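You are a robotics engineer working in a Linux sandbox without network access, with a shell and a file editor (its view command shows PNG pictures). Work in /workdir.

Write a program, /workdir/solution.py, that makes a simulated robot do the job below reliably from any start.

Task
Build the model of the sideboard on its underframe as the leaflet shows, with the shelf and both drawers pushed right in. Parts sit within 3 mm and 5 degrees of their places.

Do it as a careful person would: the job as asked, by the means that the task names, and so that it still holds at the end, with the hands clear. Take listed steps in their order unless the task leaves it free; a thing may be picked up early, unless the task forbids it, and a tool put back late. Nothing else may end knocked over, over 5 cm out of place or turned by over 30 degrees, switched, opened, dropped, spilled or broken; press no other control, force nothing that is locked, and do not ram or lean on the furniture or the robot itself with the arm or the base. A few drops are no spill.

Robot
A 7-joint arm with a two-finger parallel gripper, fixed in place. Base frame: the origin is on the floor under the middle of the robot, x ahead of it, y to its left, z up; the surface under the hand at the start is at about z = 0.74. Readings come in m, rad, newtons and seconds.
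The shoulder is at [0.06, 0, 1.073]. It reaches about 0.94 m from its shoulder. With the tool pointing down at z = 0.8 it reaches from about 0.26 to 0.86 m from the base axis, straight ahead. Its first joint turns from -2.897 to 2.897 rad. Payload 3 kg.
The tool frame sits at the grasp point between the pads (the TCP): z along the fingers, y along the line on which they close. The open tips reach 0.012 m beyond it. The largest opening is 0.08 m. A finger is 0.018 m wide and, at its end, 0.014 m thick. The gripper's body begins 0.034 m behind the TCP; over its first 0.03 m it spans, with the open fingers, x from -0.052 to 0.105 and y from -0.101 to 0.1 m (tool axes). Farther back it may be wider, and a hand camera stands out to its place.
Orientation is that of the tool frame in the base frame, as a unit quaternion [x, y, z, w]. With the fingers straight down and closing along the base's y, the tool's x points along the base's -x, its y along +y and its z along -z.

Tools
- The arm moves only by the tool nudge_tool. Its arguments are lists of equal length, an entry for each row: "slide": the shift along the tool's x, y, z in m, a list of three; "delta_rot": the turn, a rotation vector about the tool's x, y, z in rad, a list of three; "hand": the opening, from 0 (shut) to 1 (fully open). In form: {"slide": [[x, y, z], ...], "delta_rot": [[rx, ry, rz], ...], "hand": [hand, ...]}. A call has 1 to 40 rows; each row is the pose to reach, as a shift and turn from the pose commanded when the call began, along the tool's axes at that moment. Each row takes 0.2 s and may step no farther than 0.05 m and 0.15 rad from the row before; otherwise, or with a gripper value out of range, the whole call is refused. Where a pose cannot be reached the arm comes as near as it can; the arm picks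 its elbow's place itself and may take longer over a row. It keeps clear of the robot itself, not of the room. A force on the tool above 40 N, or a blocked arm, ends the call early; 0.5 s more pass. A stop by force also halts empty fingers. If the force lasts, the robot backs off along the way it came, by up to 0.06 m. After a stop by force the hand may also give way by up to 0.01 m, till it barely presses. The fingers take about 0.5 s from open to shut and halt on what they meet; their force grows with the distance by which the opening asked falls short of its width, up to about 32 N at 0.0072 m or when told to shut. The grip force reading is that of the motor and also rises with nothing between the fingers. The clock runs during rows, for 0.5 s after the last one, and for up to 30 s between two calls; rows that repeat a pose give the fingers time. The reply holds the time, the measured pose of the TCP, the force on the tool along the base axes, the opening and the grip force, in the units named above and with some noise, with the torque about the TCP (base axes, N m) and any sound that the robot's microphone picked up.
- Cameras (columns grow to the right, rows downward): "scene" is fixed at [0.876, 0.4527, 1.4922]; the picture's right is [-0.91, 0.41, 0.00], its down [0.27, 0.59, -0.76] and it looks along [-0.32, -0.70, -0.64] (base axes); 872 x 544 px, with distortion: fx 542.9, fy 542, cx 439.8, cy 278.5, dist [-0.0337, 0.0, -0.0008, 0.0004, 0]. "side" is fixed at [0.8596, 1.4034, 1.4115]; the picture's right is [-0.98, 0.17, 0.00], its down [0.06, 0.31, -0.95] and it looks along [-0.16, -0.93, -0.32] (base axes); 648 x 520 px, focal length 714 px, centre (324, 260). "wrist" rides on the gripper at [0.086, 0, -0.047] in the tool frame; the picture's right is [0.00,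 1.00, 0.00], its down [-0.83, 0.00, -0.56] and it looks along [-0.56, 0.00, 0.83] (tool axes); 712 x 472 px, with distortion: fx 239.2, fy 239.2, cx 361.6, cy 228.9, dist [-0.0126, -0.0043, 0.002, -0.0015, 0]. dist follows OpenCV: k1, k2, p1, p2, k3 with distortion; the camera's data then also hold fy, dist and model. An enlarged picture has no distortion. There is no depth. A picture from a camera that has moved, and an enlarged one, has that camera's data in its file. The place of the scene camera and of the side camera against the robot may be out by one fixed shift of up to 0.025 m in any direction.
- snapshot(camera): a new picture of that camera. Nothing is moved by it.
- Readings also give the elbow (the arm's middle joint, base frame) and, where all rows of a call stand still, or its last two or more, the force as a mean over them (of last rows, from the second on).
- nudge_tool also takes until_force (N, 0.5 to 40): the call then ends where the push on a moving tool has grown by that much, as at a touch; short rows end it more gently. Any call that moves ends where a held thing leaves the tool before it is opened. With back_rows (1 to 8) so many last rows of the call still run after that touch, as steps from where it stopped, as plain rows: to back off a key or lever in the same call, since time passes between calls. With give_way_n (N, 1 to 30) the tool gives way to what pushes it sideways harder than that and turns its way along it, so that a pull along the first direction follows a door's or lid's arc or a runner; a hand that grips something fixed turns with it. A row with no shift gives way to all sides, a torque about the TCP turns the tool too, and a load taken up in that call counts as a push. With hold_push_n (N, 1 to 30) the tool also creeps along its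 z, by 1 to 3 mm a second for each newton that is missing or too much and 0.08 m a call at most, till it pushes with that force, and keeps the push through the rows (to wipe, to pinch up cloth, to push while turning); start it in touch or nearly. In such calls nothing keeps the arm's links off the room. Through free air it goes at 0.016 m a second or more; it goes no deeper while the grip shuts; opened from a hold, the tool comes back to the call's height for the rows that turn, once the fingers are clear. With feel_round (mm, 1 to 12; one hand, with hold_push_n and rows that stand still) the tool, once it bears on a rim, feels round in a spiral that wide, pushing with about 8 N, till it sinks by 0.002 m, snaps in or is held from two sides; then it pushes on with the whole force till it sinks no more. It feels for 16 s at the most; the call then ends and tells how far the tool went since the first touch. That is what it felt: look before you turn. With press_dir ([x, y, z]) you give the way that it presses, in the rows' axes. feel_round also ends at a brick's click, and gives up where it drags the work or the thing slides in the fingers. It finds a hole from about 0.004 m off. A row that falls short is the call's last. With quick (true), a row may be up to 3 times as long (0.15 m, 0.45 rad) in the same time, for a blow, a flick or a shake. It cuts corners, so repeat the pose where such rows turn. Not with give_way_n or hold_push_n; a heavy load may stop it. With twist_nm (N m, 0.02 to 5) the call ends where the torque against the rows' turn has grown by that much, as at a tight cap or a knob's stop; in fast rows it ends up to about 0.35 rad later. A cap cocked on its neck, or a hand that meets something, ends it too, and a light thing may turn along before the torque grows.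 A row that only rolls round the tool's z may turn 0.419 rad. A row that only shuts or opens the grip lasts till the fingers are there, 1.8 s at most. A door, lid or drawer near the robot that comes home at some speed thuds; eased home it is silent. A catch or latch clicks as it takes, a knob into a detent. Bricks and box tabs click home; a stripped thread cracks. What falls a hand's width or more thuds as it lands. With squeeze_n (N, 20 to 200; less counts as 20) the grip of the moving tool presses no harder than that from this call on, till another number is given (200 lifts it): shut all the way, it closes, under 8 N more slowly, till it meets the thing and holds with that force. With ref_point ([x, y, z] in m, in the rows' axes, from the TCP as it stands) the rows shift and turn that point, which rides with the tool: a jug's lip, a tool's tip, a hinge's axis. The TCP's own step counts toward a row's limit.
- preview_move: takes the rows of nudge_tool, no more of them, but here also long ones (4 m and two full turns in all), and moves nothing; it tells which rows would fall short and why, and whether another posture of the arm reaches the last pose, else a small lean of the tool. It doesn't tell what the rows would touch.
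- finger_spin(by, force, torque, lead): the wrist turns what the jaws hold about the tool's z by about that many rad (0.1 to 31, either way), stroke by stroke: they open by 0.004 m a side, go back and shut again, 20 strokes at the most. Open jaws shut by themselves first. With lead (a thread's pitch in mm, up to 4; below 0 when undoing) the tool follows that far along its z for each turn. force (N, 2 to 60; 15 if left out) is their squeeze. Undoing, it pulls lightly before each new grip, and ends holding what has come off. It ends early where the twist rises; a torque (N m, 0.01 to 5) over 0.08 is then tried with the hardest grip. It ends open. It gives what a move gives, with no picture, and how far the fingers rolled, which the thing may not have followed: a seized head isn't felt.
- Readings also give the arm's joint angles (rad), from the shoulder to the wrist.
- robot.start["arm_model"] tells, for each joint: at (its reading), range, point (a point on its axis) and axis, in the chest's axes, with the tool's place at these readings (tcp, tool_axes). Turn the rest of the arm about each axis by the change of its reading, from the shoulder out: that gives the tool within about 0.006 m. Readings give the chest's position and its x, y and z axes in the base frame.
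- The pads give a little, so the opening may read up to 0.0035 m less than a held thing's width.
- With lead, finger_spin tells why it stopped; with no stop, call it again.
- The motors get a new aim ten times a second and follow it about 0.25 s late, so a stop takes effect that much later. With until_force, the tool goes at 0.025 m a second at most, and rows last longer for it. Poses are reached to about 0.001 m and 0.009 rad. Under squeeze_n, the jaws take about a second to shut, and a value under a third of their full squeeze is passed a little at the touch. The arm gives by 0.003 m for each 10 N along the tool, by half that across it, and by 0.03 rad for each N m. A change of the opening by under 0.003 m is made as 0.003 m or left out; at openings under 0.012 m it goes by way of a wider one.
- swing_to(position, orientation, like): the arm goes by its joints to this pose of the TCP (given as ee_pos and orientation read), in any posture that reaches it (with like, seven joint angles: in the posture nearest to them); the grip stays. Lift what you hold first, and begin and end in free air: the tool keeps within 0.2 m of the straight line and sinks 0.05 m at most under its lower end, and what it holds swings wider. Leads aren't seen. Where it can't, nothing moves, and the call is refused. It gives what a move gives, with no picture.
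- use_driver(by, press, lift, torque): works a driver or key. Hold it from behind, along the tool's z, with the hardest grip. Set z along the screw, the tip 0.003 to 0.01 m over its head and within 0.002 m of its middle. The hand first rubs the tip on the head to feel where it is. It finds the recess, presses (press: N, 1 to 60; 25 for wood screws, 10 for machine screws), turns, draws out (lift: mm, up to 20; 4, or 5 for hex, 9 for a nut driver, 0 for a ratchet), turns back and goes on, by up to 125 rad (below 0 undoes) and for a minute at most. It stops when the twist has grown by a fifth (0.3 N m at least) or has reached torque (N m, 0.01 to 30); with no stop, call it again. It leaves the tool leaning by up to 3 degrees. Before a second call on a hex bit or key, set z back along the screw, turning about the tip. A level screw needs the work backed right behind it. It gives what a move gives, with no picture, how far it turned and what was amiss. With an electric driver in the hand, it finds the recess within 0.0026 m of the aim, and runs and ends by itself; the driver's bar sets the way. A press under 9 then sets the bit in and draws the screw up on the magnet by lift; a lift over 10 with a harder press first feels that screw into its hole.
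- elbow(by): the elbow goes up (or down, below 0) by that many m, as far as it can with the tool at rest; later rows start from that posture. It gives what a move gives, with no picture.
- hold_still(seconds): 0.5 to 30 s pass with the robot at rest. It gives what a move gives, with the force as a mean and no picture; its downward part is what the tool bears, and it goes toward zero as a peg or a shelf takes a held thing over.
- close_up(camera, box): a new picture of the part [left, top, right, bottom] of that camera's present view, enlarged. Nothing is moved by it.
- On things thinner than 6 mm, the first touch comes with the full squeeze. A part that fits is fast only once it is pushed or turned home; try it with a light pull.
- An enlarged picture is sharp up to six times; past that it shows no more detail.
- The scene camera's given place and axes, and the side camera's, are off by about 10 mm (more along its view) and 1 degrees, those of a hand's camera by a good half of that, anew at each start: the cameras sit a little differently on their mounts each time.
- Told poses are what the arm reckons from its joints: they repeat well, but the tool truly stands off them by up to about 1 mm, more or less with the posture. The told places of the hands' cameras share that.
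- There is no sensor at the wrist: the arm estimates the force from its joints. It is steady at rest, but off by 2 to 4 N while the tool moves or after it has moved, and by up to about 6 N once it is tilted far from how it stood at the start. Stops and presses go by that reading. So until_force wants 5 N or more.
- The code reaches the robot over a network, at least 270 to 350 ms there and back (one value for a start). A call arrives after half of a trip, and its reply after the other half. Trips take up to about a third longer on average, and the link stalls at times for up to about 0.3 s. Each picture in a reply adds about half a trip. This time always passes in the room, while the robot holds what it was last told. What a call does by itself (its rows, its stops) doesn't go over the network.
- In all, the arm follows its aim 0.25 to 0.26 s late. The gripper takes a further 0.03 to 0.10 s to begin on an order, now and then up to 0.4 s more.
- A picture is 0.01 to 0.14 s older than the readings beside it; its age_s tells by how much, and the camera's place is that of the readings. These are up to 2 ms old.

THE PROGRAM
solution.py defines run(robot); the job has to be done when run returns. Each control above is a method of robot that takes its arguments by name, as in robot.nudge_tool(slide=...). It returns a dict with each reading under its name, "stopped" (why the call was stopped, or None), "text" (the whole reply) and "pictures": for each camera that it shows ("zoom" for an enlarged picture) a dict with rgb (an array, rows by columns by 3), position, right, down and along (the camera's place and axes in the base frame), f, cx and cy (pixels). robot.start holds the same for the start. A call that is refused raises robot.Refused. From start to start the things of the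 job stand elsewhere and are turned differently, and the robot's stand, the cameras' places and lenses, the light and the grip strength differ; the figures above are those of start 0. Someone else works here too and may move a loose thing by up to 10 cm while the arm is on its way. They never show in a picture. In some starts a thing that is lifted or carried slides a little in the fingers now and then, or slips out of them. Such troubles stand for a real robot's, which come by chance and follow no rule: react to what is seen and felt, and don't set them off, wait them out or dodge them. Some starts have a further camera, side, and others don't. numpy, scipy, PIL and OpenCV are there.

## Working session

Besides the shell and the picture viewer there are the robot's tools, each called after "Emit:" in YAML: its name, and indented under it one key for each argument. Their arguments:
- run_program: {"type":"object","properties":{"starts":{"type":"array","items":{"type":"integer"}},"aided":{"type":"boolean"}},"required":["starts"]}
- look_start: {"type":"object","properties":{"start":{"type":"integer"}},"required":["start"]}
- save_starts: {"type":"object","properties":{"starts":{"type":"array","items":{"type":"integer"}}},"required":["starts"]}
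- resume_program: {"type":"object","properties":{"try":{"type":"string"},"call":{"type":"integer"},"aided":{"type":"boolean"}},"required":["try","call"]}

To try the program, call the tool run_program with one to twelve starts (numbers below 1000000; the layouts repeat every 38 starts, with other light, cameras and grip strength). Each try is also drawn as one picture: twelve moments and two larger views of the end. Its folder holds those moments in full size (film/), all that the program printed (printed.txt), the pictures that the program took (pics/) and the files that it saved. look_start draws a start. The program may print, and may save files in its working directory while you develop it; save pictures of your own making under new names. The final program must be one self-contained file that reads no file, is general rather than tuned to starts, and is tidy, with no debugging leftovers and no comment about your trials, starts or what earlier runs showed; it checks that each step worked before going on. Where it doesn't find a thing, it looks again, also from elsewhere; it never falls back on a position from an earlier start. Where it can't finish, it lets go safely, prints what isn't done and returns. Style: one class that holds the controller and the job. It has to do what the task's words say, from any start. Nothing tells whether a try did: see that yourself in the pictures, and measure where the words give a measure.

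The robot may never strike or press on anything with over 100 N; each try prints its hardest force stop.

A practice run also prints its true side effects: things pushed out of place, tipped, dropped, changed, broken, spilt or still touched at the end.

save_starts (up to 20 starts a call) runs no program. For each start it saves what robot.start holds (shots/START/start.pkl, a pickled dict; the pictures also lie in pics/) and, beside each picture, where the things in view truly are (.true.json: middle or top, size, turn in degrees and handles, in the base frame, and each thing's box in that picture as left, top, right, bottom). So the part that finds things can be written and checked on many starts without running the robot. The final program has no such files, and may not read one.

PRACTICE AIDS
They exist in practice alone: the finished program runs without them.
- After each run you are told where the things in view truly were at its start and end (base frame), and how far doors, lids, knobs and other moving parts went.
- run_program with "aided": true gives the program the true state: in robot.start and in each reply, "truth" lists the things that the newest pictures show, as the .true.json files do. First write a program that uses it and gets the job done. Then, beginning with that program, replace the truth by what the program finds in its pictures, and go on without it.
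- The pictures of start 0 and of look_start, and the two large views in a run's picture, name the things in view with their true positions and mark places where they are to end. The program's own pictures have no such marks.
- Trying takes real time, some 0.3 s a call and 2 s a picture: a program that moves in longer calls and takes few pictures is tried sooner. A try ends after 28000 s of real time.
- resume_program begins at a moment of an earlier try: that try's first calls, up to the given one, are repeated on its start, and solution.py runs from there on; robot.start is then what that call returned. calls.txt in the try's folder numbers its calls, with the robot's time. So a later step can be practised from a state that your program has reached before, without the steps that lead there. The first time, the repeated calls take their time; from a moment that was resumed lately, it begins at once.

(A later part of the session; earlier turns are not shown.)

```bash
cd /workdir; cat src/50_robot.py src/60_handle.py
```

```text
# ---------------------------------------------------------------- the job

LYING = np.array([5 * MM, 5 * MM, 0.3 * MM, 0.002, 0.002, 0.1])
TAPS = [(0, 0)] + [(radius * MM * np.cos(angle), radius * MM * np.sin(angle))
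                   for radius, count in ((1.3, 4), (2.2, 8)) for angle in np.arange(count) * 2 * np.pi / count]
ROBOT_COLUMN = (EYE, np.array([box((-150, 170), 280, (0, 1200))]))


class Stuck(Exception):
    """The job can't go on."""


class Lost(Exception):
    """The part is no longer in the fingers."""


class Sideboard:
    """Drives the arm and builds the model."""

    def __init__(self, robot):
        self.robot = robot
        self.reply = robot.start
        self.offset = np.zeros(3)
        self.offsets = []
        self.arm = make_arm(robot.start)
        self.aim = self.tool()
        self.aim_doubt = 1.0
        self.opening = WIDEST
        self.correction = EYE
        self.lens = make_view(robot.start["pictures"]["wrist"], WIDEST, EYE)
        self.table = TABLE_HEIGHT
        self.things = []
        self.model = None
        self.held = None
        self.hold = EYE
        self.grip = None
        self.ground = None
        self.done = 0

    # ------------------------------------------------------------ moving

    def tool(self):
        """The measured pose of the tool, in the frame in which the wrist camera is told."""
        return pose(self.reply["ee_pos"] + self.offset, Rotation.from_quat(self.reply["orientation"]).as_matrix())

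    def heed(self, reply):
        """Keep the readings of a move, and see that the part is still in the fingers."""
        self.reply = reply
        if self.held:
            gone = reply["gripper_width"] < self.grip.width / 3
            if reply["stopped"] or not gone:
                self.held.pose = self.tool() @ self.hold
            if gone:
                self.held, self.aim, self.aim_doubt = None, self.tool(), 1.0
                log('LOST', reply['stopped'])  #DEV
                raise Lost

    def send(self, rows, free=True, **options):
        """Go through these poses; tells whether the arm got to the last one.

        Rows count from the commanded pose, which is never told, so it is reckoned along and
        drawn toward the readings whenever the tool stands free.
        """
        while rows:
            steps = list(itertools.takewhile(lambda step: norm(rotvec(step)) < 2.9, (inv(self.aim) @ row for row in rows[:ROWS])))
            self.heed(self.robot.nudge_tool(slide=[step[:3, 3].tolist() for step in steps],
                                            delta_rot=[rotvec(step).tolist() for step in steps],
                                            hand=[self.opening / WIDEST] * len(steps), **options))
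            self.aim, rows = rows[len(steps) - 1], rows[len(steps):]
            miss = inv(self.aim) @ self.tool()
            if self.reply["stopped"] or norm(miss[:3, 3]) > 0.012 or norm(rotvec(miss)) > 0.06:
                self.aim, self.aim_doubt = self.tool(), 1.0
                return False
            if free:
                way = max(norm(step[:3, 3]) for step in steps)
                shift_doubt = self.aim_doubt * (1 + (way / 0.08) ** 2)
                self.aim = self.aim @ pose(miss[:3, 3] * shift_doubt / (1 + shift_doubt),
                                           rotvec(miss) * self.aim_doubt / (1 + self.aim_doubt))
                self.aim_doubt = self.aim_doubt / (1 + self.aim_doubt) + 0.002
        return True

    def line(self, goal, step=0.02, rest=1, **options):
        return self.send(rows_between(self.aim, goal, step) + [goal] * rest, **options)

    def set_hand(self, opening, **options):
        self.opening = float(np.clip(opening, 0, WIDEST))
        self.send([self.aim], free=False, **options)

    def stands(self, thing, without=()):
        return not any(thing is other for other in (self.held, *without))

    def solids(self, *without):
        """All that stands on the table."""
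        return [solid for thing in self.things if self.stands(thing, without) for solid in placed(SHAPES[thing.kind], thing.pose)]

    def travel(self, goal, *then):
        """Go to a pose in free air, swivelling the arm on the way so that it also gets to the poses after it."""
        ahead = [row for a, b in zip((goal, *then), then) for row in rows_between(a, b)]
        blocked, margin = [], 0.025

        def plan(rows):
            return next_swivel(self.arm, self.reply["joint angles"], [self.aim] + rows, ahead, blocked)

        def easiest_route():
            tried = []
            for higher, inward, toll, fair in ((0, 0, 0, 20), (0.11, 0, 5, 300), (0.11, 0.18, 100, 0)):
                rows = self.route(goal, margin + higher, inward)
                tried.append((plan(rows)[2] + toll, rows))
                log('     plan cost %.1f' % tried[-1][0], higher, inward)  #DEV
                if tried[-1][0] < fair:
                    break
            return min(tried, key=lambda route: route[0])[1]

        rows = easiest_route()
        for _ in range(40):
            count, posture, _ = plan(rows)
            if not self.send(rows[:count]):
                blocked.append(self.reply["joint angles"])
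                margin += 0.08 * bool(self.reply["stopped"])
                if len(blocked) > 4:
                    break
                rows = easiest_route()
            elif posture is None:
                return
            else:
                rows = rows[count:] or [goal]
                if not self.swivel(posture):
                    blocked.append(posture)
        if norm(goal[:3, 3] - self.aim[:3, 3]) > 0.04:
            raise Stuck("the arm doesn't get to where it has to be")

    def swivel(self, posture):
        """Change the arm's posture with the tool where it is; tells whether the robot did it."""
        way = norm(posture - self.reply["joint angles"])
        try:
            self.heed(self.robot.swing_to(position=self.reply["ee_pos"], orientation=self.reply["orientation"], like=posture.tolist()))
        except self.robot.Refused:
            log('NOTE swivel refused', posture)  #DEV
            return False
        log('     swivel', posture, np.array(self.reply['joint angles']), pv(inv(self.aim) @ self.tool()), self.reply['stopped'] or '')  #DEV
        self.aim, self.aim_doubt = self.tool(), 1.0
        return norm(posture - self.reply["joint angles"]) < min(0.4, 0.1 + 0.5 * way)

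    def route(self, goal, margin, inward):
        """Rows to the goal, clear of all things; a part in the hand goes low and, where it can, over bare table in front."""
        if margin < 0.1 and norm(goal[:3, 3] - self.aim[:3, 3]) < 0.03 and norm(rotvec(inv(goal) @ self.aim)) < 0.3:
            return rows_between(self.aim, goal) + [goal]
        tops = height_map(self.solids(), 0.016)
        heights = np.maximum(tops, self.table + 0.02) + margin
        points = filling([(EYE, hand_boxes(max(self.opening, self.reply["gripper_width"])))], 0.02)
        if self.held:
            load = filling([(self.hold, SHAPES[self.held.kind].hull[None])], 0.02)
            points = np.vstack([points, load])
            risks = ((tops > 0) + 2 * (height_map(placed(self.whole(self.model), self.model.pose), 0.03) > 0)
                     + 3 * (self.ground < -0.01) + 100 * height_map([ROBOT_COLUMN], 0.01))

        def cost(polar):
            tools = from_polar(*polar.T)
            awkward = 4 * cramp(polar) + np.maximum(0, [stretch(tools) - ARM_LENGTH + 0.02, 0.26 - stretch(tools)]).sum(0) / 0.004
            if self.held:
                spots = carried(load, tools)
                behind = np.clip(apply(inv(self.model.pose), spots)[..., 1] / 0.06, 0, 3)
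                awkward += 4 * (risks[cells_of(spots)] + behind).mean(1) + (polar[:, 2] - self.table) / 0.05
            return np.sum(1 + awkward) + np.abs(np.diff(polar[:, 2])).sum() / 0.02

        start, end = to_polar(self.aim), to_polar(goal)
        firsts = [np.r_[start[0], max(start[1] - inward, 0.36), start[2:4], 0, 0]] if inward else polars_round(self.aim, 0.13, *[0.22] * bool(self.held))
        ways = (lowest_way([start, first, last, end], points, heights, 0 if self.held else self.table + 0.125)
                for first in firsts for last in polars_round(goal, 0.13))
        across = [within_reach(tool) for tool in from_polar(*min(ways, key=cost).T)]
        stops = [self.aim, across[0], *across[:-1:3], across[-1], across[-1], goal, goal]
        return [row for a, b in zip(stops, stops[1:]) for row in rows_between(a, b, ROW_SHIFT + MM, ROW_TURN + 0.005)]

    # ------------------------------------------------------------ seeing

    def look(self, points=None):
        """A view from the wrist, enlarged to these points if any are given."""
        reply = None
        if points is not None:
            view = self.lens
            view.pose = self.tool() @ CAMERA_MOUNT @ self.correction
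            size = np.array(view.image.shape[1::-1])
            pixels = project(view, points)
            pixels = pixels[in_picture(view, pixels)]
            if len(pixels):
                low, high = pixels.min(0), pixels.max(0)
                half = size / 2 * np.clip(((high - low + 30) / size).max(), 0.17, 1)
                middle = np.clip((low + high) / 2, half, size - half)
                if half[0] < 0.42 * size[0]:
                    reply = self.robot.close_up(camera="wrist", box=np.r_[middle - half, middle + half].astype(int).tolist())
        reply = reply or self.robot.snapshot(camera="wrist")
        view = make_view(next(iter(reply["pictures"].values())), self.reply["gripper_width"], self.correction)
        self.offsets.append(view.tool[:3, 3] - self.reply["ee_pos"])
        change = np.median(self.offsets[-9:], 0) - self.offset
        self.offset, self.aim = self.offset + change, shifted(self.aim, change)
        if self.held:
            view.hand += placed(SHAPES[self.held.kind], view.tool @ self.hold)
        return view

    def add(self, kind, where, base=None, seat=None):
        self.things.append(SimpleNamespace(kind=kind, pose=where, home=where, handled=False, base=base, seat=seat))
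        return self.things[-1]

    def all_of(self, kind):
        return [thing for thing in self.things if thing.kind == kind]

    def members(self, base):
        return [thing for thing in self.things if thing.base is base]

    def whole(self, base, *without):
        """The shape of a thing with all that sits in it."""
        return join([(SHAPES[part.kind], inv(base.pose) @ part.pose) for part in [base] + self.members(base) if self.stands(part, without)])

    def shift_whole(self, base, where):
        for part in self.members(base):
            part.pose = where @ inv(base.pose) @ part.pose
        base.pose = where

    def find(self, views, shape, levels, middle, reach, without=(), two_ways=True, rest=EYE, count=10):
        """Places for a shape that rests so on the table, clear of the known things and of each other, the best first."""
        others, resting = self.solids(*without), join([(shape, rest)])
        taken, fits, seen = others + [ROBOT_COLUMN], [], []

        def is_free(where):
            return clearance([(where @ rest, shape.hull[None])], taken) > -8 * MM

        for guess in filter(is_free, likely_poses(views, resting, self.table, levels, middle, reach, np.pi * (2 - two_ways), count)):
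            guess = search_pose(views, resting, guess, others, (5 * MM, 5 * MM, 0, 0, 0, 0.04), 4)
            fits += [fit_pose(views, resting, guess @ turn, others, LYING) for turn in (EYE, HALF_TURN)[:1 + two_ways]]
        for fit in sorted(fits, key=lambda fit: -fit.support):
            if fit.count > 40 and is_free(fit.pose):
                fit.pose = fit.pose @ rest
                seen.append(fit)
                taken.append((fit.pose, shape.hull[None]))
        return seen

    def survey(self):
        """Look over the table, learn how the camera sits, and find the kit."""
        scene = self.robot.start["pictures"]["scene"]
        spot = scene["position"] + scene["along"] * (self.table - scene["position"][2]) / scene["along"][2]
        bearing = np.arctan2(*(spot - SHOULDER)[1::-1])
        middle = from_polar(bearing, 0.45, self.table)[:3, 3]
        side = 1 if to_polar(self.aim)[0] > bearing else -1
        self.line(shifted(self.aim, UP * (1.1 - self.aim[2, 3])), 0.04, 0)
        tours = ([(0.65 * side, 0.38, 1.08), (0.55 * side, 0.54, 1.1, 0.9 * side), (0.1 * side, 0.52, 1.08, 1.7), (0, 0.42, 1.1, 3.0, 0, -0.3),
                  (0, 0.36, 1.04), (-0.1 * side, 0.52, 1.08, -1.5), (-0.55 * side, 0.54, 1.1, -0.9 * side), (-0.65 * side, 0.38, 1.08)],
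                 [(-side, 0.5, 1.06, 0.8), (-0.3 * side, 0.45, 1.03, 0.5), (0.3 * side, 0.45, 1.03, -0.5), (side, 0.5, 1.06, -0.8)])
        views = []
        for tour in tours:
            for turn, *rest in tour:
                self.travel(from_polar(bearing + turn, *rest))
                views.append(self.look())
            self.correction, self.table, marks = calibrate(views, middle)
            if marks > 60 and self.find_kit(views, middle):
                return
        raise Stuck("the kit was not found on the table")

    def find_kit(self, views, middle):
        self.things = []
        for kind, number, least in (("bottom board", 2, 0.7), ("top board", 2, 0.7), ("underframe", 1, 0.65), ("upright rack", 1, 0.55),
                                    ("panel rack", 1, 0.55), ("drawer", 2, 0.62), ("leaflet", 1, 0.6)):
            contents = RACK_CONTENTS.get(kind, [])
            shape = join([(SHAPES[kind], EYE)] + [(SHAPES[name], in_slot(k)) for k, name in enumerate(contents)])
            fits = self.find(views, shape, LEVELS[kind], middle, 0.65, two_ways=kind not in ("upright rack", "leaflet"))[:number]
            if len(fits) < number or fits[-1].support < least:
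                return False
            for fit in fits:
                if kind == "underframe" and fit.pose[:3, 1] @ (fit.pose[:3, 3] - SHOULDER) < 0:
                    fit.pose = fit.pose @ HALF_TURN
                base = self.add(kind, fit.pose)
                if kind == "drawer":
                    self.tell_front(views, base)
                for k, name in enumerate(contents):
                    self.add(name, fit.pose @ in_slot(k), base, in_slot(k))
        self.model = self.all_of("underframe")[0]
        feet = np.vstack([apply(thing.pose, corners(SHAPES[thing.kind]))[:, :2] for thing in self.things if thing.kind != "leaflet"])
        self.ground = depth_map(feet)
        return True

    def tell_front(self, views, drawer):
        """Turn what is known of a drawer so that its dark wall is its front."""
        rims = np.array([[(x, y, 39) for x in range(-24, 25, 4)] for y in (-37.5, 37.5)]) * MM
        front, back = brightness(views, apply(drawer.pose, rims), self.solids(drawer))
        log('     front %.2f' % (front / back))  #DEV
        if front > back:
            drawer.pose = drawer.pose @ HALF_TURN

    def measure(self, views, part, spread, search=None, *also):
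        """Fit a part to the views, where it is thought to be, at these poses and at the best place of a search; nothing is changed by it."""
        shape, others = SHAPES[part.kind], self.solids(part)
        starts = [part.pose, *also] + ([] if search is None else [search_pose(views, shape, part.pose, others, search)])
        return self.likeliest(views, part, shape, [fit_pose(views, shape, where, others, spread, part.pose) for where in starts])

    def likeliest(self, views, part, shape, fits):
        """The fit of a part that suits the views best together with all that it leaves in sight."""
        def worth(fit):
            cover = [(at, boxes + np.array([[-MM], [MM]])) for at, boxes in placed(shape, fit.pose)]
            return fit.worth + sum(fit_pose(views, self.whole(base, part), base.pose, self.solids(part, base, *self.members(base)) + cover, LYING).worth
                                   for base in self.members(None) if base is not part)

        if all(apart(shape, fits[0].pose, fit.pose) < 1.5 * MM for fit in fits):
            return fits[-1]
        log('     likeliest', ' '.join('%.1f:%.2f/%.0f/%.0f' % (apart(shape, fits[0].pose, fit.pose) / MM, fit.support, fit.worth, worth(fit)) for fit in fits))  #DEV
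        return max(fits, key=worth)

    def locate(self, view, base):
        """Bring a thing on the table, with all that sits in it, up to date from this view."""
        level = flat(*base.pose[:2, 3], self.table, yaw_of(base.pose))
        rest = inv(level) @ base.pose if apart(SHAPES[base.kind], level, base.pose) > 4 * MM else EYE
        shape, others = join([(self.whole(base), rest)]), self.solids(base, *self.members(base))
        for reach, least in ((4 * MM, 0.55), (12 * MM, 0.66)):
            where = search_pose([view], shape, base.pose @ inv(rest), others, np.array([1, 1, 0, 0, 0, 6]) * reach)
            fit = fit_pose([view], shape, where, others, LYING, level)
            log('     locate %s sup %.2f n%d d %s' % (base.kind, fit.support, fit.count, pv(rest @ inv(base.pose) @ fit.pose)))  #DEV
            if fit.count >= 40 and fit.support > least:
                self.shift_whole(base, fit.pose @ rest)
                return True
        return False

    def seek(self, base, *likely):
        """Look round for a thing that is no longer where it stood; these poses of it are likely."""
        bearing, radius = to_polar(base.pose @ pose(SHAPES[base.kind].hull.mean(0)))[:2]
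        views = []
        for reach, least, tour in ((0.16, 0.72, ((-0.12, -0.06, 0.5), (0, 0.05, 0), (0.12, -0.06, -0.5))),
                                   (0.3, 0.58, ((0.2, 0.04, -1.2), (0, -0.16, 0), (-0.2, 0.04, 1.2)))):
            for sideways, outward, twist in tour:
                near = np.clip(radius + outward, 0.32, 0.72)
                self.travel(from_polar(bearing + sideways / near, near, self.table + 0.29, twist))
                views.append(self.look())
            pickle.dump((views, self.things, [t is base for t in self.things].index(True), likely, self.table), open('seek%04d.pkl' % self.robot.n, 'wb'))  #DEV
            fit = self.best_pose(views, base, reach, likely)
            log('NOTE seek', base.kind, fit and '%.2f %s' % (fit.support, pv(fit.pose)))  #DEV
            if fit and fit.support > least:
                self.shift_whole(base, fit.pose)
                if base.kind == "drawer":
                    self.tell_front(views, base)
                return
        raise Stuck(f"the {base.kind} was not found again")

    def best_pose(self, views, base, reach, likely):
        """The best fit of a thing near where it was last known; a part may also lean on something."""
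        shape, without = self.whole(base), [base, *self.members(base)]
        others, middle = self.solids(*without), apply(base.pose, shape.hull.mean(0))

        def found(rest, levels, count):
            return self.find(views, shape, levels, middle, reach, without, False, rest, count)[:2]

        def top_down(rest):
            heights = apply(rest, corners(shape))[:, 2] / MM
            return np.arange(heights.max(), heights.min() + 3, -8)

        def merit(fit):
            return fit.worth * fit.support

        rest = lying(base.kind)[0]
        fits = found(rest, (36, 47, 144) if base is self.model else LEVELS.get(base.kind, top_down(rest)), 10)
        for fit in fits:
            fit.worth *= 1.15
        if base.kind in PARTS:
            fits += [settle(views, shape, where, others) for where in [fit.pose for fit in fits] + list(likely)]
            if max((fit.support for fit in fits if fit.worth > 300), default=0) < 0.8:
                guesses = sorted((fit for rest in leaning(base.kind) for fit in found(rest, top_down(rest), 3)), key=merit)
                fits += [settle(views, shape, fit.pose, others) for fit in guesses[-10:]]
        if not fits:
            return None
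        best = max(fits, key=merit)
        where = max((best.pose @ turn for turn in like_poses(base.kind)), key=lambda where: where[2, 2])
        sides = [fit_pose(views, shape, where @ turn, others, np.full(6, 0.2 * MM)) for turn in (EYE, HALF_TURN)]
        best.pose = max(sides, key=lambda fit: fit.worth * (1 + 0.03 * fit.pose[:3, 0] @ base.pose[:3, 0])).pose
        return best

    def measure_hold(self, view, far=True):
        """See how the part sits in the fingers: it may have slid along the pads and turned about their axis."""
        shape = SHAPES[self.held.kind]
        in_hand = join([(shape, self.hold)])
        in_hand.weight *= 1 + 4 * np.abs(in_hand.along[:, 1])
        view.hand, others = view.hand[:1], self.solids()
        kept = fit_pose([view], in_hand, view.tool, others, np.array([0.2 * MM, 0.5 * MM, 0.2 * MM, 0.0015, 0.002, 0.0015]))
        log('     kept %.2f w%.0f %s' % (kept.support, kept.worth, pv(inv(view.tool) @ kept.pose)))  #DEV
        slides = [pose(-view.tool[2, :3] * (1, 0, 1) * sink * MM, (0, turn, 0)) for sink in (0, 8, 16, 24) for turn in (0, -0.14, 0.14)]
        fits = [kept]
        for slide in slides[:None if far and kept.support < 0.78 else 1]:
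            slid = view.tool @ slide
            for share in (1, 0.4):
                slid = search_pose([view], in_hand, slid, others, np.array([5 * MM, 0, 5 * MM, 0, 0.08, 0]) * share, 7)
            slid = fit_pose([view], in_hand, slid, others, np.array([2 * MM, 0.3 * MM, 2 * MM, 0.0015, 0.03, 0.0015]))
            if slid.support > kept.support + (0.1 if slide is slides[0] else 0.2) and slid.worth > 1.1 * kept.worth:
                fits.append(slid)
        fit = self.likeliest([view], self.held, in_hand, fits)
        self.hold = inv(view.tool) @ fit.pose @ self.hold
        view.hand += placed(shape, view.tool @ self.hold)
        return fit
```

```bash
cd /workdir; cat src/65_handle.py
```

```text
    # ------------------------------------------------------------ handling

    def effort(self, tool, opening, *without):
        """Near zero where the arm gets to this pose with ease and the hand has room, above one where not."""
        table = flat(0, 0, self.table), np.array([box(3000, 3000, (-600, -4))])
        hands = [(shifted(tool, UP * height), hand_boxes(opening)) for height in (0, 0.04)]
        room = clearance(hands, self.solids(*without) + [ROBOT_COLUMN, table], 0.02)
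        return (max(strain(tool), strain(shifted(tool, UP * 0.07)), 0.3 * cramp(to_polar(tool)), (0.235 - stretch(tool)) / 0.02)
                + 0.03 * abs(to_polar(tool)[3]) + max(0, 4 * MM - room) / (2 * MM) + 0.1 * (1 - room / 0.02))

    def take(self, part, grip):
        """Look at a part from above its grip, close on it and lift it; tells whether that worked."""
        base = part.base or part
        self.opening = grip.opening
        goal = part.pose @ grip.pose
        self.travel(within_reach(shifted(goal, UP * 0.07)), goal, within_reach(shifted(goal, UP * 0.08)))
        view = self.look(apply(base.pose, SHAPES[base.kind].points) if base is not part else None)
        if not self.locate(view, base):
            self.seek(base)
            return False
        if base is not part:
            loose = 10 * part.handled
            spread = np.array([0.3 + 0.1 * loose, 2, 0.2, 2, 4 + 10 * loose, 4 + loose]) * MM
            part.pose = self.measure([view], part, spread, (MM, 0, 0, 0, 0.17, 0) if loose else None).pose
        goal = part.pose @ grip.pose
        depth = apply(part.pose, corners(SHAPES[part.kind]))[:, 2].max() - goal[2, 3] + 0.015
        self.line(shifted(goal, UP * (depth + 4 * MM)))
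        if self.line(goal, 4 * MM, until_force=9):
            self.set_hand(0)
            if abs(self.reply["gripper_width"] - grip.width + 1.5 * MM) < 2.6 * MM:
                off = inv(self.tool()) @ goal
                self.hold = pose(off[:3, 3] * (1, 0, 1), rotvec(off) * (0, 1, 0)) @ inv(grip.pose)
                self.held, self.grip, part.base = part, grip, None
                self.line(within_reach(shifted(self.aim, UP * 0.05)), 0.012)
                self.measure_hold(self.look())
                if base is part:
                    self.make_room()
                return True
            self.set_hand(grip.opening)
        self.line(within_reach(shifted(self.aim, UP * 0.05)))
        return False

    def make_room(self):
        """Take the part in the hand a little aside if it hangs close beside something."""
        def room(tool):
            return clearance(placed(SHAPES[self.held.kind], tool @ self.hold) + [(tool, hand_boxes(WIDEST))], others, 0.02)

        others = self.solids()
        if room(self.aim) < 8 * MM:
            self.line(max((shifted(self.aim, way) for way in 7 * np.c_[TAPS[5:], np.zeros(8)]), key=room), 0.005)

    def has_slid(self):
        """Is the part in the hand far from where it was gripped?"""
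        return apart(SHAPES[self.held.kind], self.hold, inv(self.grip.pose)) > 8 * MM

    def carrying(self, where):
        """The tool pose that puts the part in the hand at this pose."""
        return where @ inv(self.hold)

    def sight(self, base, seat, aside, *then):
        """From beside the seat, see both the part in the hand and the thing that is to take it."""
        for _ in range(3):
            self.travel(self.carrying(base.pose @ shifted(seat, aside)), *[self.carrying(base.pose @ shifted(seat, way)) for way in then])
            view = self.look()
            self.measure_hold(view)
            if self.locate(view, base):
                return
            self.seek(base)
        raise Stuck(f"the {base.kind} can't be made out")

    def steady(self, goal):
        """Go to the goal, and turn off it and back till the tool's attitude is right for the part in it."""
        self.line(goal)
        levers = apply(self.hold, corners(SHAPES[self.held.kind]))
        for _ in range(4):
            error = rotvec(inv(goal) @ self.tool())
            if norm(np.cross(error, levers)).max() < 0.65 * MM:
                break
            self.send([goal @ pose(turn=-error / norm(error) * 0.012)] + [goal] * 2)

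    def height_over(self, target):
        """How far the part in the hand has still to sink, at its highest corner."""
        points = corners(SHAPES[self.held.kind])
        return (apply(self.tool() @ self.hold, points) - apply(target, points))[:, 2].max()

    def enter(self, target, rim):
        """Tap round till the part is past a rim of its seat; gives where the seat proved to be."""
        def over(spot, height):
            return self.carrying(shifted(spot, UP * (rim + height)))

        if not self.line(over(target, 3 * MM), 8 * MM, 0, until_force=9):
            return None
        self.steady(over(target, 2.5 * MM))
        for x, y in TAPS:
            spot = target @ flat(x, y)
            lift = [over(spot, 2 * MM)] * 3 if x or y else []
            self.send(lift + [over(spot, height * MM) for height in (0.5, -1.5, -3, -3)], free=False)
            log('     TAP %s rim %.1f at %.1f %.1f left %.1f' % (self.held.kind, rim / MM, x / MM, y / MM, (self.height_over(target) - rim) / MM))  #DEV
            if self.height_over(target) < rim - 1.4 * MM:
                return spot
        return None

    def lower(self, base, seat, rims, aside, rest=0.0):
        """Lower the part in the hand into its seat and let go; tells whether it went in.

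        rims are the heights (mm) over the seat at which it has to find its way, rest where it is let go.
        """
        part, rest = self.held, (rest + 0.3) * MM
        for _ in range(3):
            self.sight(base, seat, np.add(aside, (0, 0, rims[0] + 28)) * MM, UP * (rims[0] + 25) * MM, 0 * UP, UP * 0.07)
            target = base.pose @ seat
            self.line(self.carrying(shifted(target, UP * (rims[0] + 25) * MM)), 0.025, 0)
            for rim in rims:
                target = self.enter(target, rim * MM)
                if target is None:
                    break
            else:
                self.line(self.carrying(shifted(target, UP * rest)), 2 * MM, free=False, until_force=8)
                if "board" in part.kind:
                    self.measure_hold(self.look())
                log('     LEFT %.1f' % ((self.height_over(target) - rest) / MM))  #DEV
                if self.height_over(target) < rest + (1.6 if base is self.model else 8) * MM:
                    self.let_go(base, seat)
                    return True
            self.line(shifted(self.aim, UP * (rims[0] * MM + 0.02 - self.height_over(base.pose @ seat))), 0.01, free=False)
        return False

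    def let_go(self, base=None, seat=None, away=UP * 0.07):
        part = self.held
        part.pose, part.base, part.seat = self.tool() @ self.hold, base, seat
        self.held = None
        if base is self.model and part.kind in PANELS:
            self.cage()
        self.set_hand(self.grip.opening)
        self.line(within_reach(shifted(self.aim, away)), 0.015)

    def cage(self):
        """Keep the fingers close beside a panel, without holding it, till it stands at rest."""
        self.set_hand(8.5 * MM)
        self.send([self.aim] * 4, free=False)

    def sits_well(self, part, spread, search):
        """Look at a part that was let go and tell whether it is in its seat."""
        view = self.look()
        part.pose = part.base.pose @ part.seat
        self.locate(view, part.base)
        fit = self.measure([view], part, np.array(spread) * MM, np.array(search) * MM)
        off = unseated(SHAPES[part.kind], fit.pose, part.pose)
        log('     SITS %s off %.1f sup %.2f' % (part.kind, off / MM, fit.support))  #DEV
        if off > 2.2 * MM:
            part.pose = fit.pose
        return fit.support > 0.5 and off <= 2.2 * MM

    def free_spot(self, solids, tools, *spots):
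        """A pose on the table, its y about away from the robot, with room for these solids and easy for these tool poses."""
        bare = np.uint8(height_map(self.solids() + [ROBOT_COLUMN], 0) == 0)
        room = np.minimum(cv2.distanceTransform(bare, cv2.DIST_L2, 5) * MAP_CELL, self.ground + 0.03)
        spots = np.array([*spots] + [flat(*from_polar(bearing, distance, 0)[:2, 3], self.table, bearing - np.pi / 2 + yaw)
                                     for bearing in to_polar(self.model.pose)[0] + np.arange(-1, 1.01, 0.08)
                                     for distance in np.arange(0.34, 0.72, 0.03) for yaw in (0, -0.4, 0.4)])
        merits = (np.minimum(room[cells_of(carried(filling(solids, 0.02), spots))].min(1), 0.07)
                  - 0.02 * norm(spots[:, :3, 3] - self.aim[:3, 3]) - 0.05 * np.abs(norm(spots[:, :2, 3] - SHOULDER[:2]) - 0.53))
        best, most = None, -np.inf
        for k in np.argsort(-merits):
            if merits[k] > most + 0.008:
                merit = merits[k] - 0.06 * sum(self.effort(spots[k] @ tool, WIDEST) for tool in tools)
                best, most = (spots[k], merit) if merit > most else (best, most)
        return best

    def free_slot(self):
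        """The best place to stand the part in the hand: a rack's slot or, for an upright, a free mortise of the model."""
        def effort(base, seat):
            return self.effort(self.carrying(base.pose @ seat), self.grip.opening)

        kind = self.held.kind
        slots = [(rack, in_slot(k)) for rack in self.things for k in range(6)
                 if kind in RACK_CONTENTS.get(rack.kind, ()) or kind in PANELS and rack.kind in RACK_CONTENTS]
        slots += [(self.model, at_mm(x, 0, 36.5)) for x in STATIONS if "upright" in kind]
        slots = [(base, seat @ turn) for base, seat in slots for turn in (EYE, HALF_TURN)
                 if all(norm((other.seat - seat)[:3, 3]) > 0.01 for other in self.members(base))]
        return min((slot for slot in slots if effort(*slot) < 1.2), default=None,
                   key=lambda slot: effort(*slot) + (3 if slot[0] is self.model else 8 * slot[1][0, 3] + (kind not in RACK_CONTENTS[slot[0].kind])))

    def set_down(self):
        """Put the part in the hand away: a plate into a rack where the hand can, anything else on the table."""
        part, slot = self.held, self.free_slot()
        part.handled = True
        if slot and self.lower(*slot, (10.5 if slot[0] is self.model else 22,), (0, 0, 0)):
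            part.pose, part.base = part.base.pose @ part.seat, None if part.base is self.model else part.base
            return
        rest = min(lying(part.kind), key=lambda rest: self.carrying(rest)[2, 2])

        def tool_on(spot):
            tool = self.carrying(spot @ rest)
            lowest = filling([(tool, hand_boxes(WIDEST))], 1)[:, 2].min()
            return shifted(tool, UP * (0.3 * MM + max(0, spot[2, 3] - lowest)))

        spot = self.free_spot([(rest, SHAPES[part.kind].hull[None])], [tool_on(EYE), next_grip(part.kind)], *[part.home] * ("board" in part.kind))
        self.travel(within_reach(shifted(tool_on(spot), UP * 0.04)), tool_on(spot))
        self.measure_hold(self.look())
        self.line(shifted(tool_on(spot), UP * 0.012))
        if not self.line(tool_on(spot), 3 * MM, free=False, until_force=7) and self.aim[2, 3] > tool_on(spot)[2, 3] + 4 * MM:
            self.line(tool_on(spot), 3 * MM, free=False, until_force=12)
        self.let_go()
        part.pose = spot @ rest

    def spare_grip(self, part, where):
        """The best grip by which to move a part that is at this pose: its effort, the like pose that it counts from, and the grip."""
        options = [(self.effort(where @ turn @ grip.pose, grip.opening, part), where @ turn, grip) for turn in like_poses(part.kind)
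                   for grip in spare_grips(part.kind) if (where @ turn @ grip.pose)[2, 2] < -0.5]
        return min(options, default=(np.inf, where, None),
                   key=lambda option: option[0] + 0.5 * option[2].pose[2, 2] - 4 * option[2].pose[2, 3] + 0.2 * (option[2].width < 0.01))

    def drag(self, part):
        """Draw a part that can't be gripped to where it can, under the tips of the shut fingers."""
        def room(way):
            return clearance(placed(SHAPES[part.kind], shifted(part.pose, way)), others, 0.002)

        def trouble(tool, way):
            tip = apply(tool, (0, 0, 0.012))
            return max(self.effort(shifted(tool, way * share), 0, part) for share in (0, 1)) + 5 * norm(tip - middle) + 20 * (tip[2] - middle[2])

        others, middle = self.solids(part) + [ROBOT_COLUMN], apply(part.pose, SHAPES[part.kind].hull.mean(0))
        ways = [flat(0, 0, 0, angle)[:3, 0] * length for angle in np.arange(12) * np.pi / 6 for length in (0.03, 0.07, 0.12)]
        ways = [way for way in ways if min(room(way * share) for share in np.linspace(0.2, 1, 5)) > room(0) - 2 * MM
                and self.ground[cells_of(middle + way)] > min(0, self.ground[cells_of(middle)])]
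        ways.sort(key=lambda way: self.spare_grip(part, shifted(part.pose, way))[0] + 3 * norm(way))
        tools = [from_polar(*to_polar(pose(tip + 2 * MM * UP))[:3], twist, 0, lean) @ at_mm(0, 0, -12 - 12 * abs(lean))
                 for tip in upper_face(part.kind, part.pose) for twist in np.arange(-3, 7) * np.pi / 6 for lean in (0, -0.45, 0.45)]
        tools = sorted(tools, key=lambda tool: trouble(tool, 0))[:12]
        for way in ways:
            tool = min(tools, key=lambda tool: trouble(tool, way))
            if trouble(tool, way) < 2.2:
                break
        else:
            raise Stuck(f"the hand has no room to take the {part.kind}")
        log('NOTE drag', way, to_polar(tool), 'trouble %.2f' % trouble(tool, way), 'then %.2f' % self.spare_grip(part, shifted(part.pose, way))[0])  #DEV
        self.opening = 0
        self.travel(within_reach(shifted(tool, UP * 0.07)), tool, shifted(tool, way))
        self.line(shifted(tool, UP * 0.012))
        self.line(shifted(tool, UP * -0.012), 3 * MM, free=False, until_force=6)
        self.line(shifted(self.aim, way), 8 * MM, free=False, hold_push_n=7)
        self.aim, self.aim_doubt, part.pose = self.tool(), 1.0, shifted(part.pose, way)
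        self.line(within_reach(shifted(self.aim, UP * 0.07)), 0.015)
        self.opening = WIDEST
        self.seek(part)

    def bring_near(self, part):
        """Move a part that can't be gripped as its seat asks to a place where it can."""
        effort, part.pose, grip = self.spare_grip(part, part.pose)
        log('NOTE near effort %.2f' % effort, grip and pv(grip.pose), grip and to_polar(part.pose @ grip.pose))  #DEV
        if effort > (2 if part.base else 1.5):
            self.drag(part)
        elif self.take(part, grip):
            self.set_down()
```

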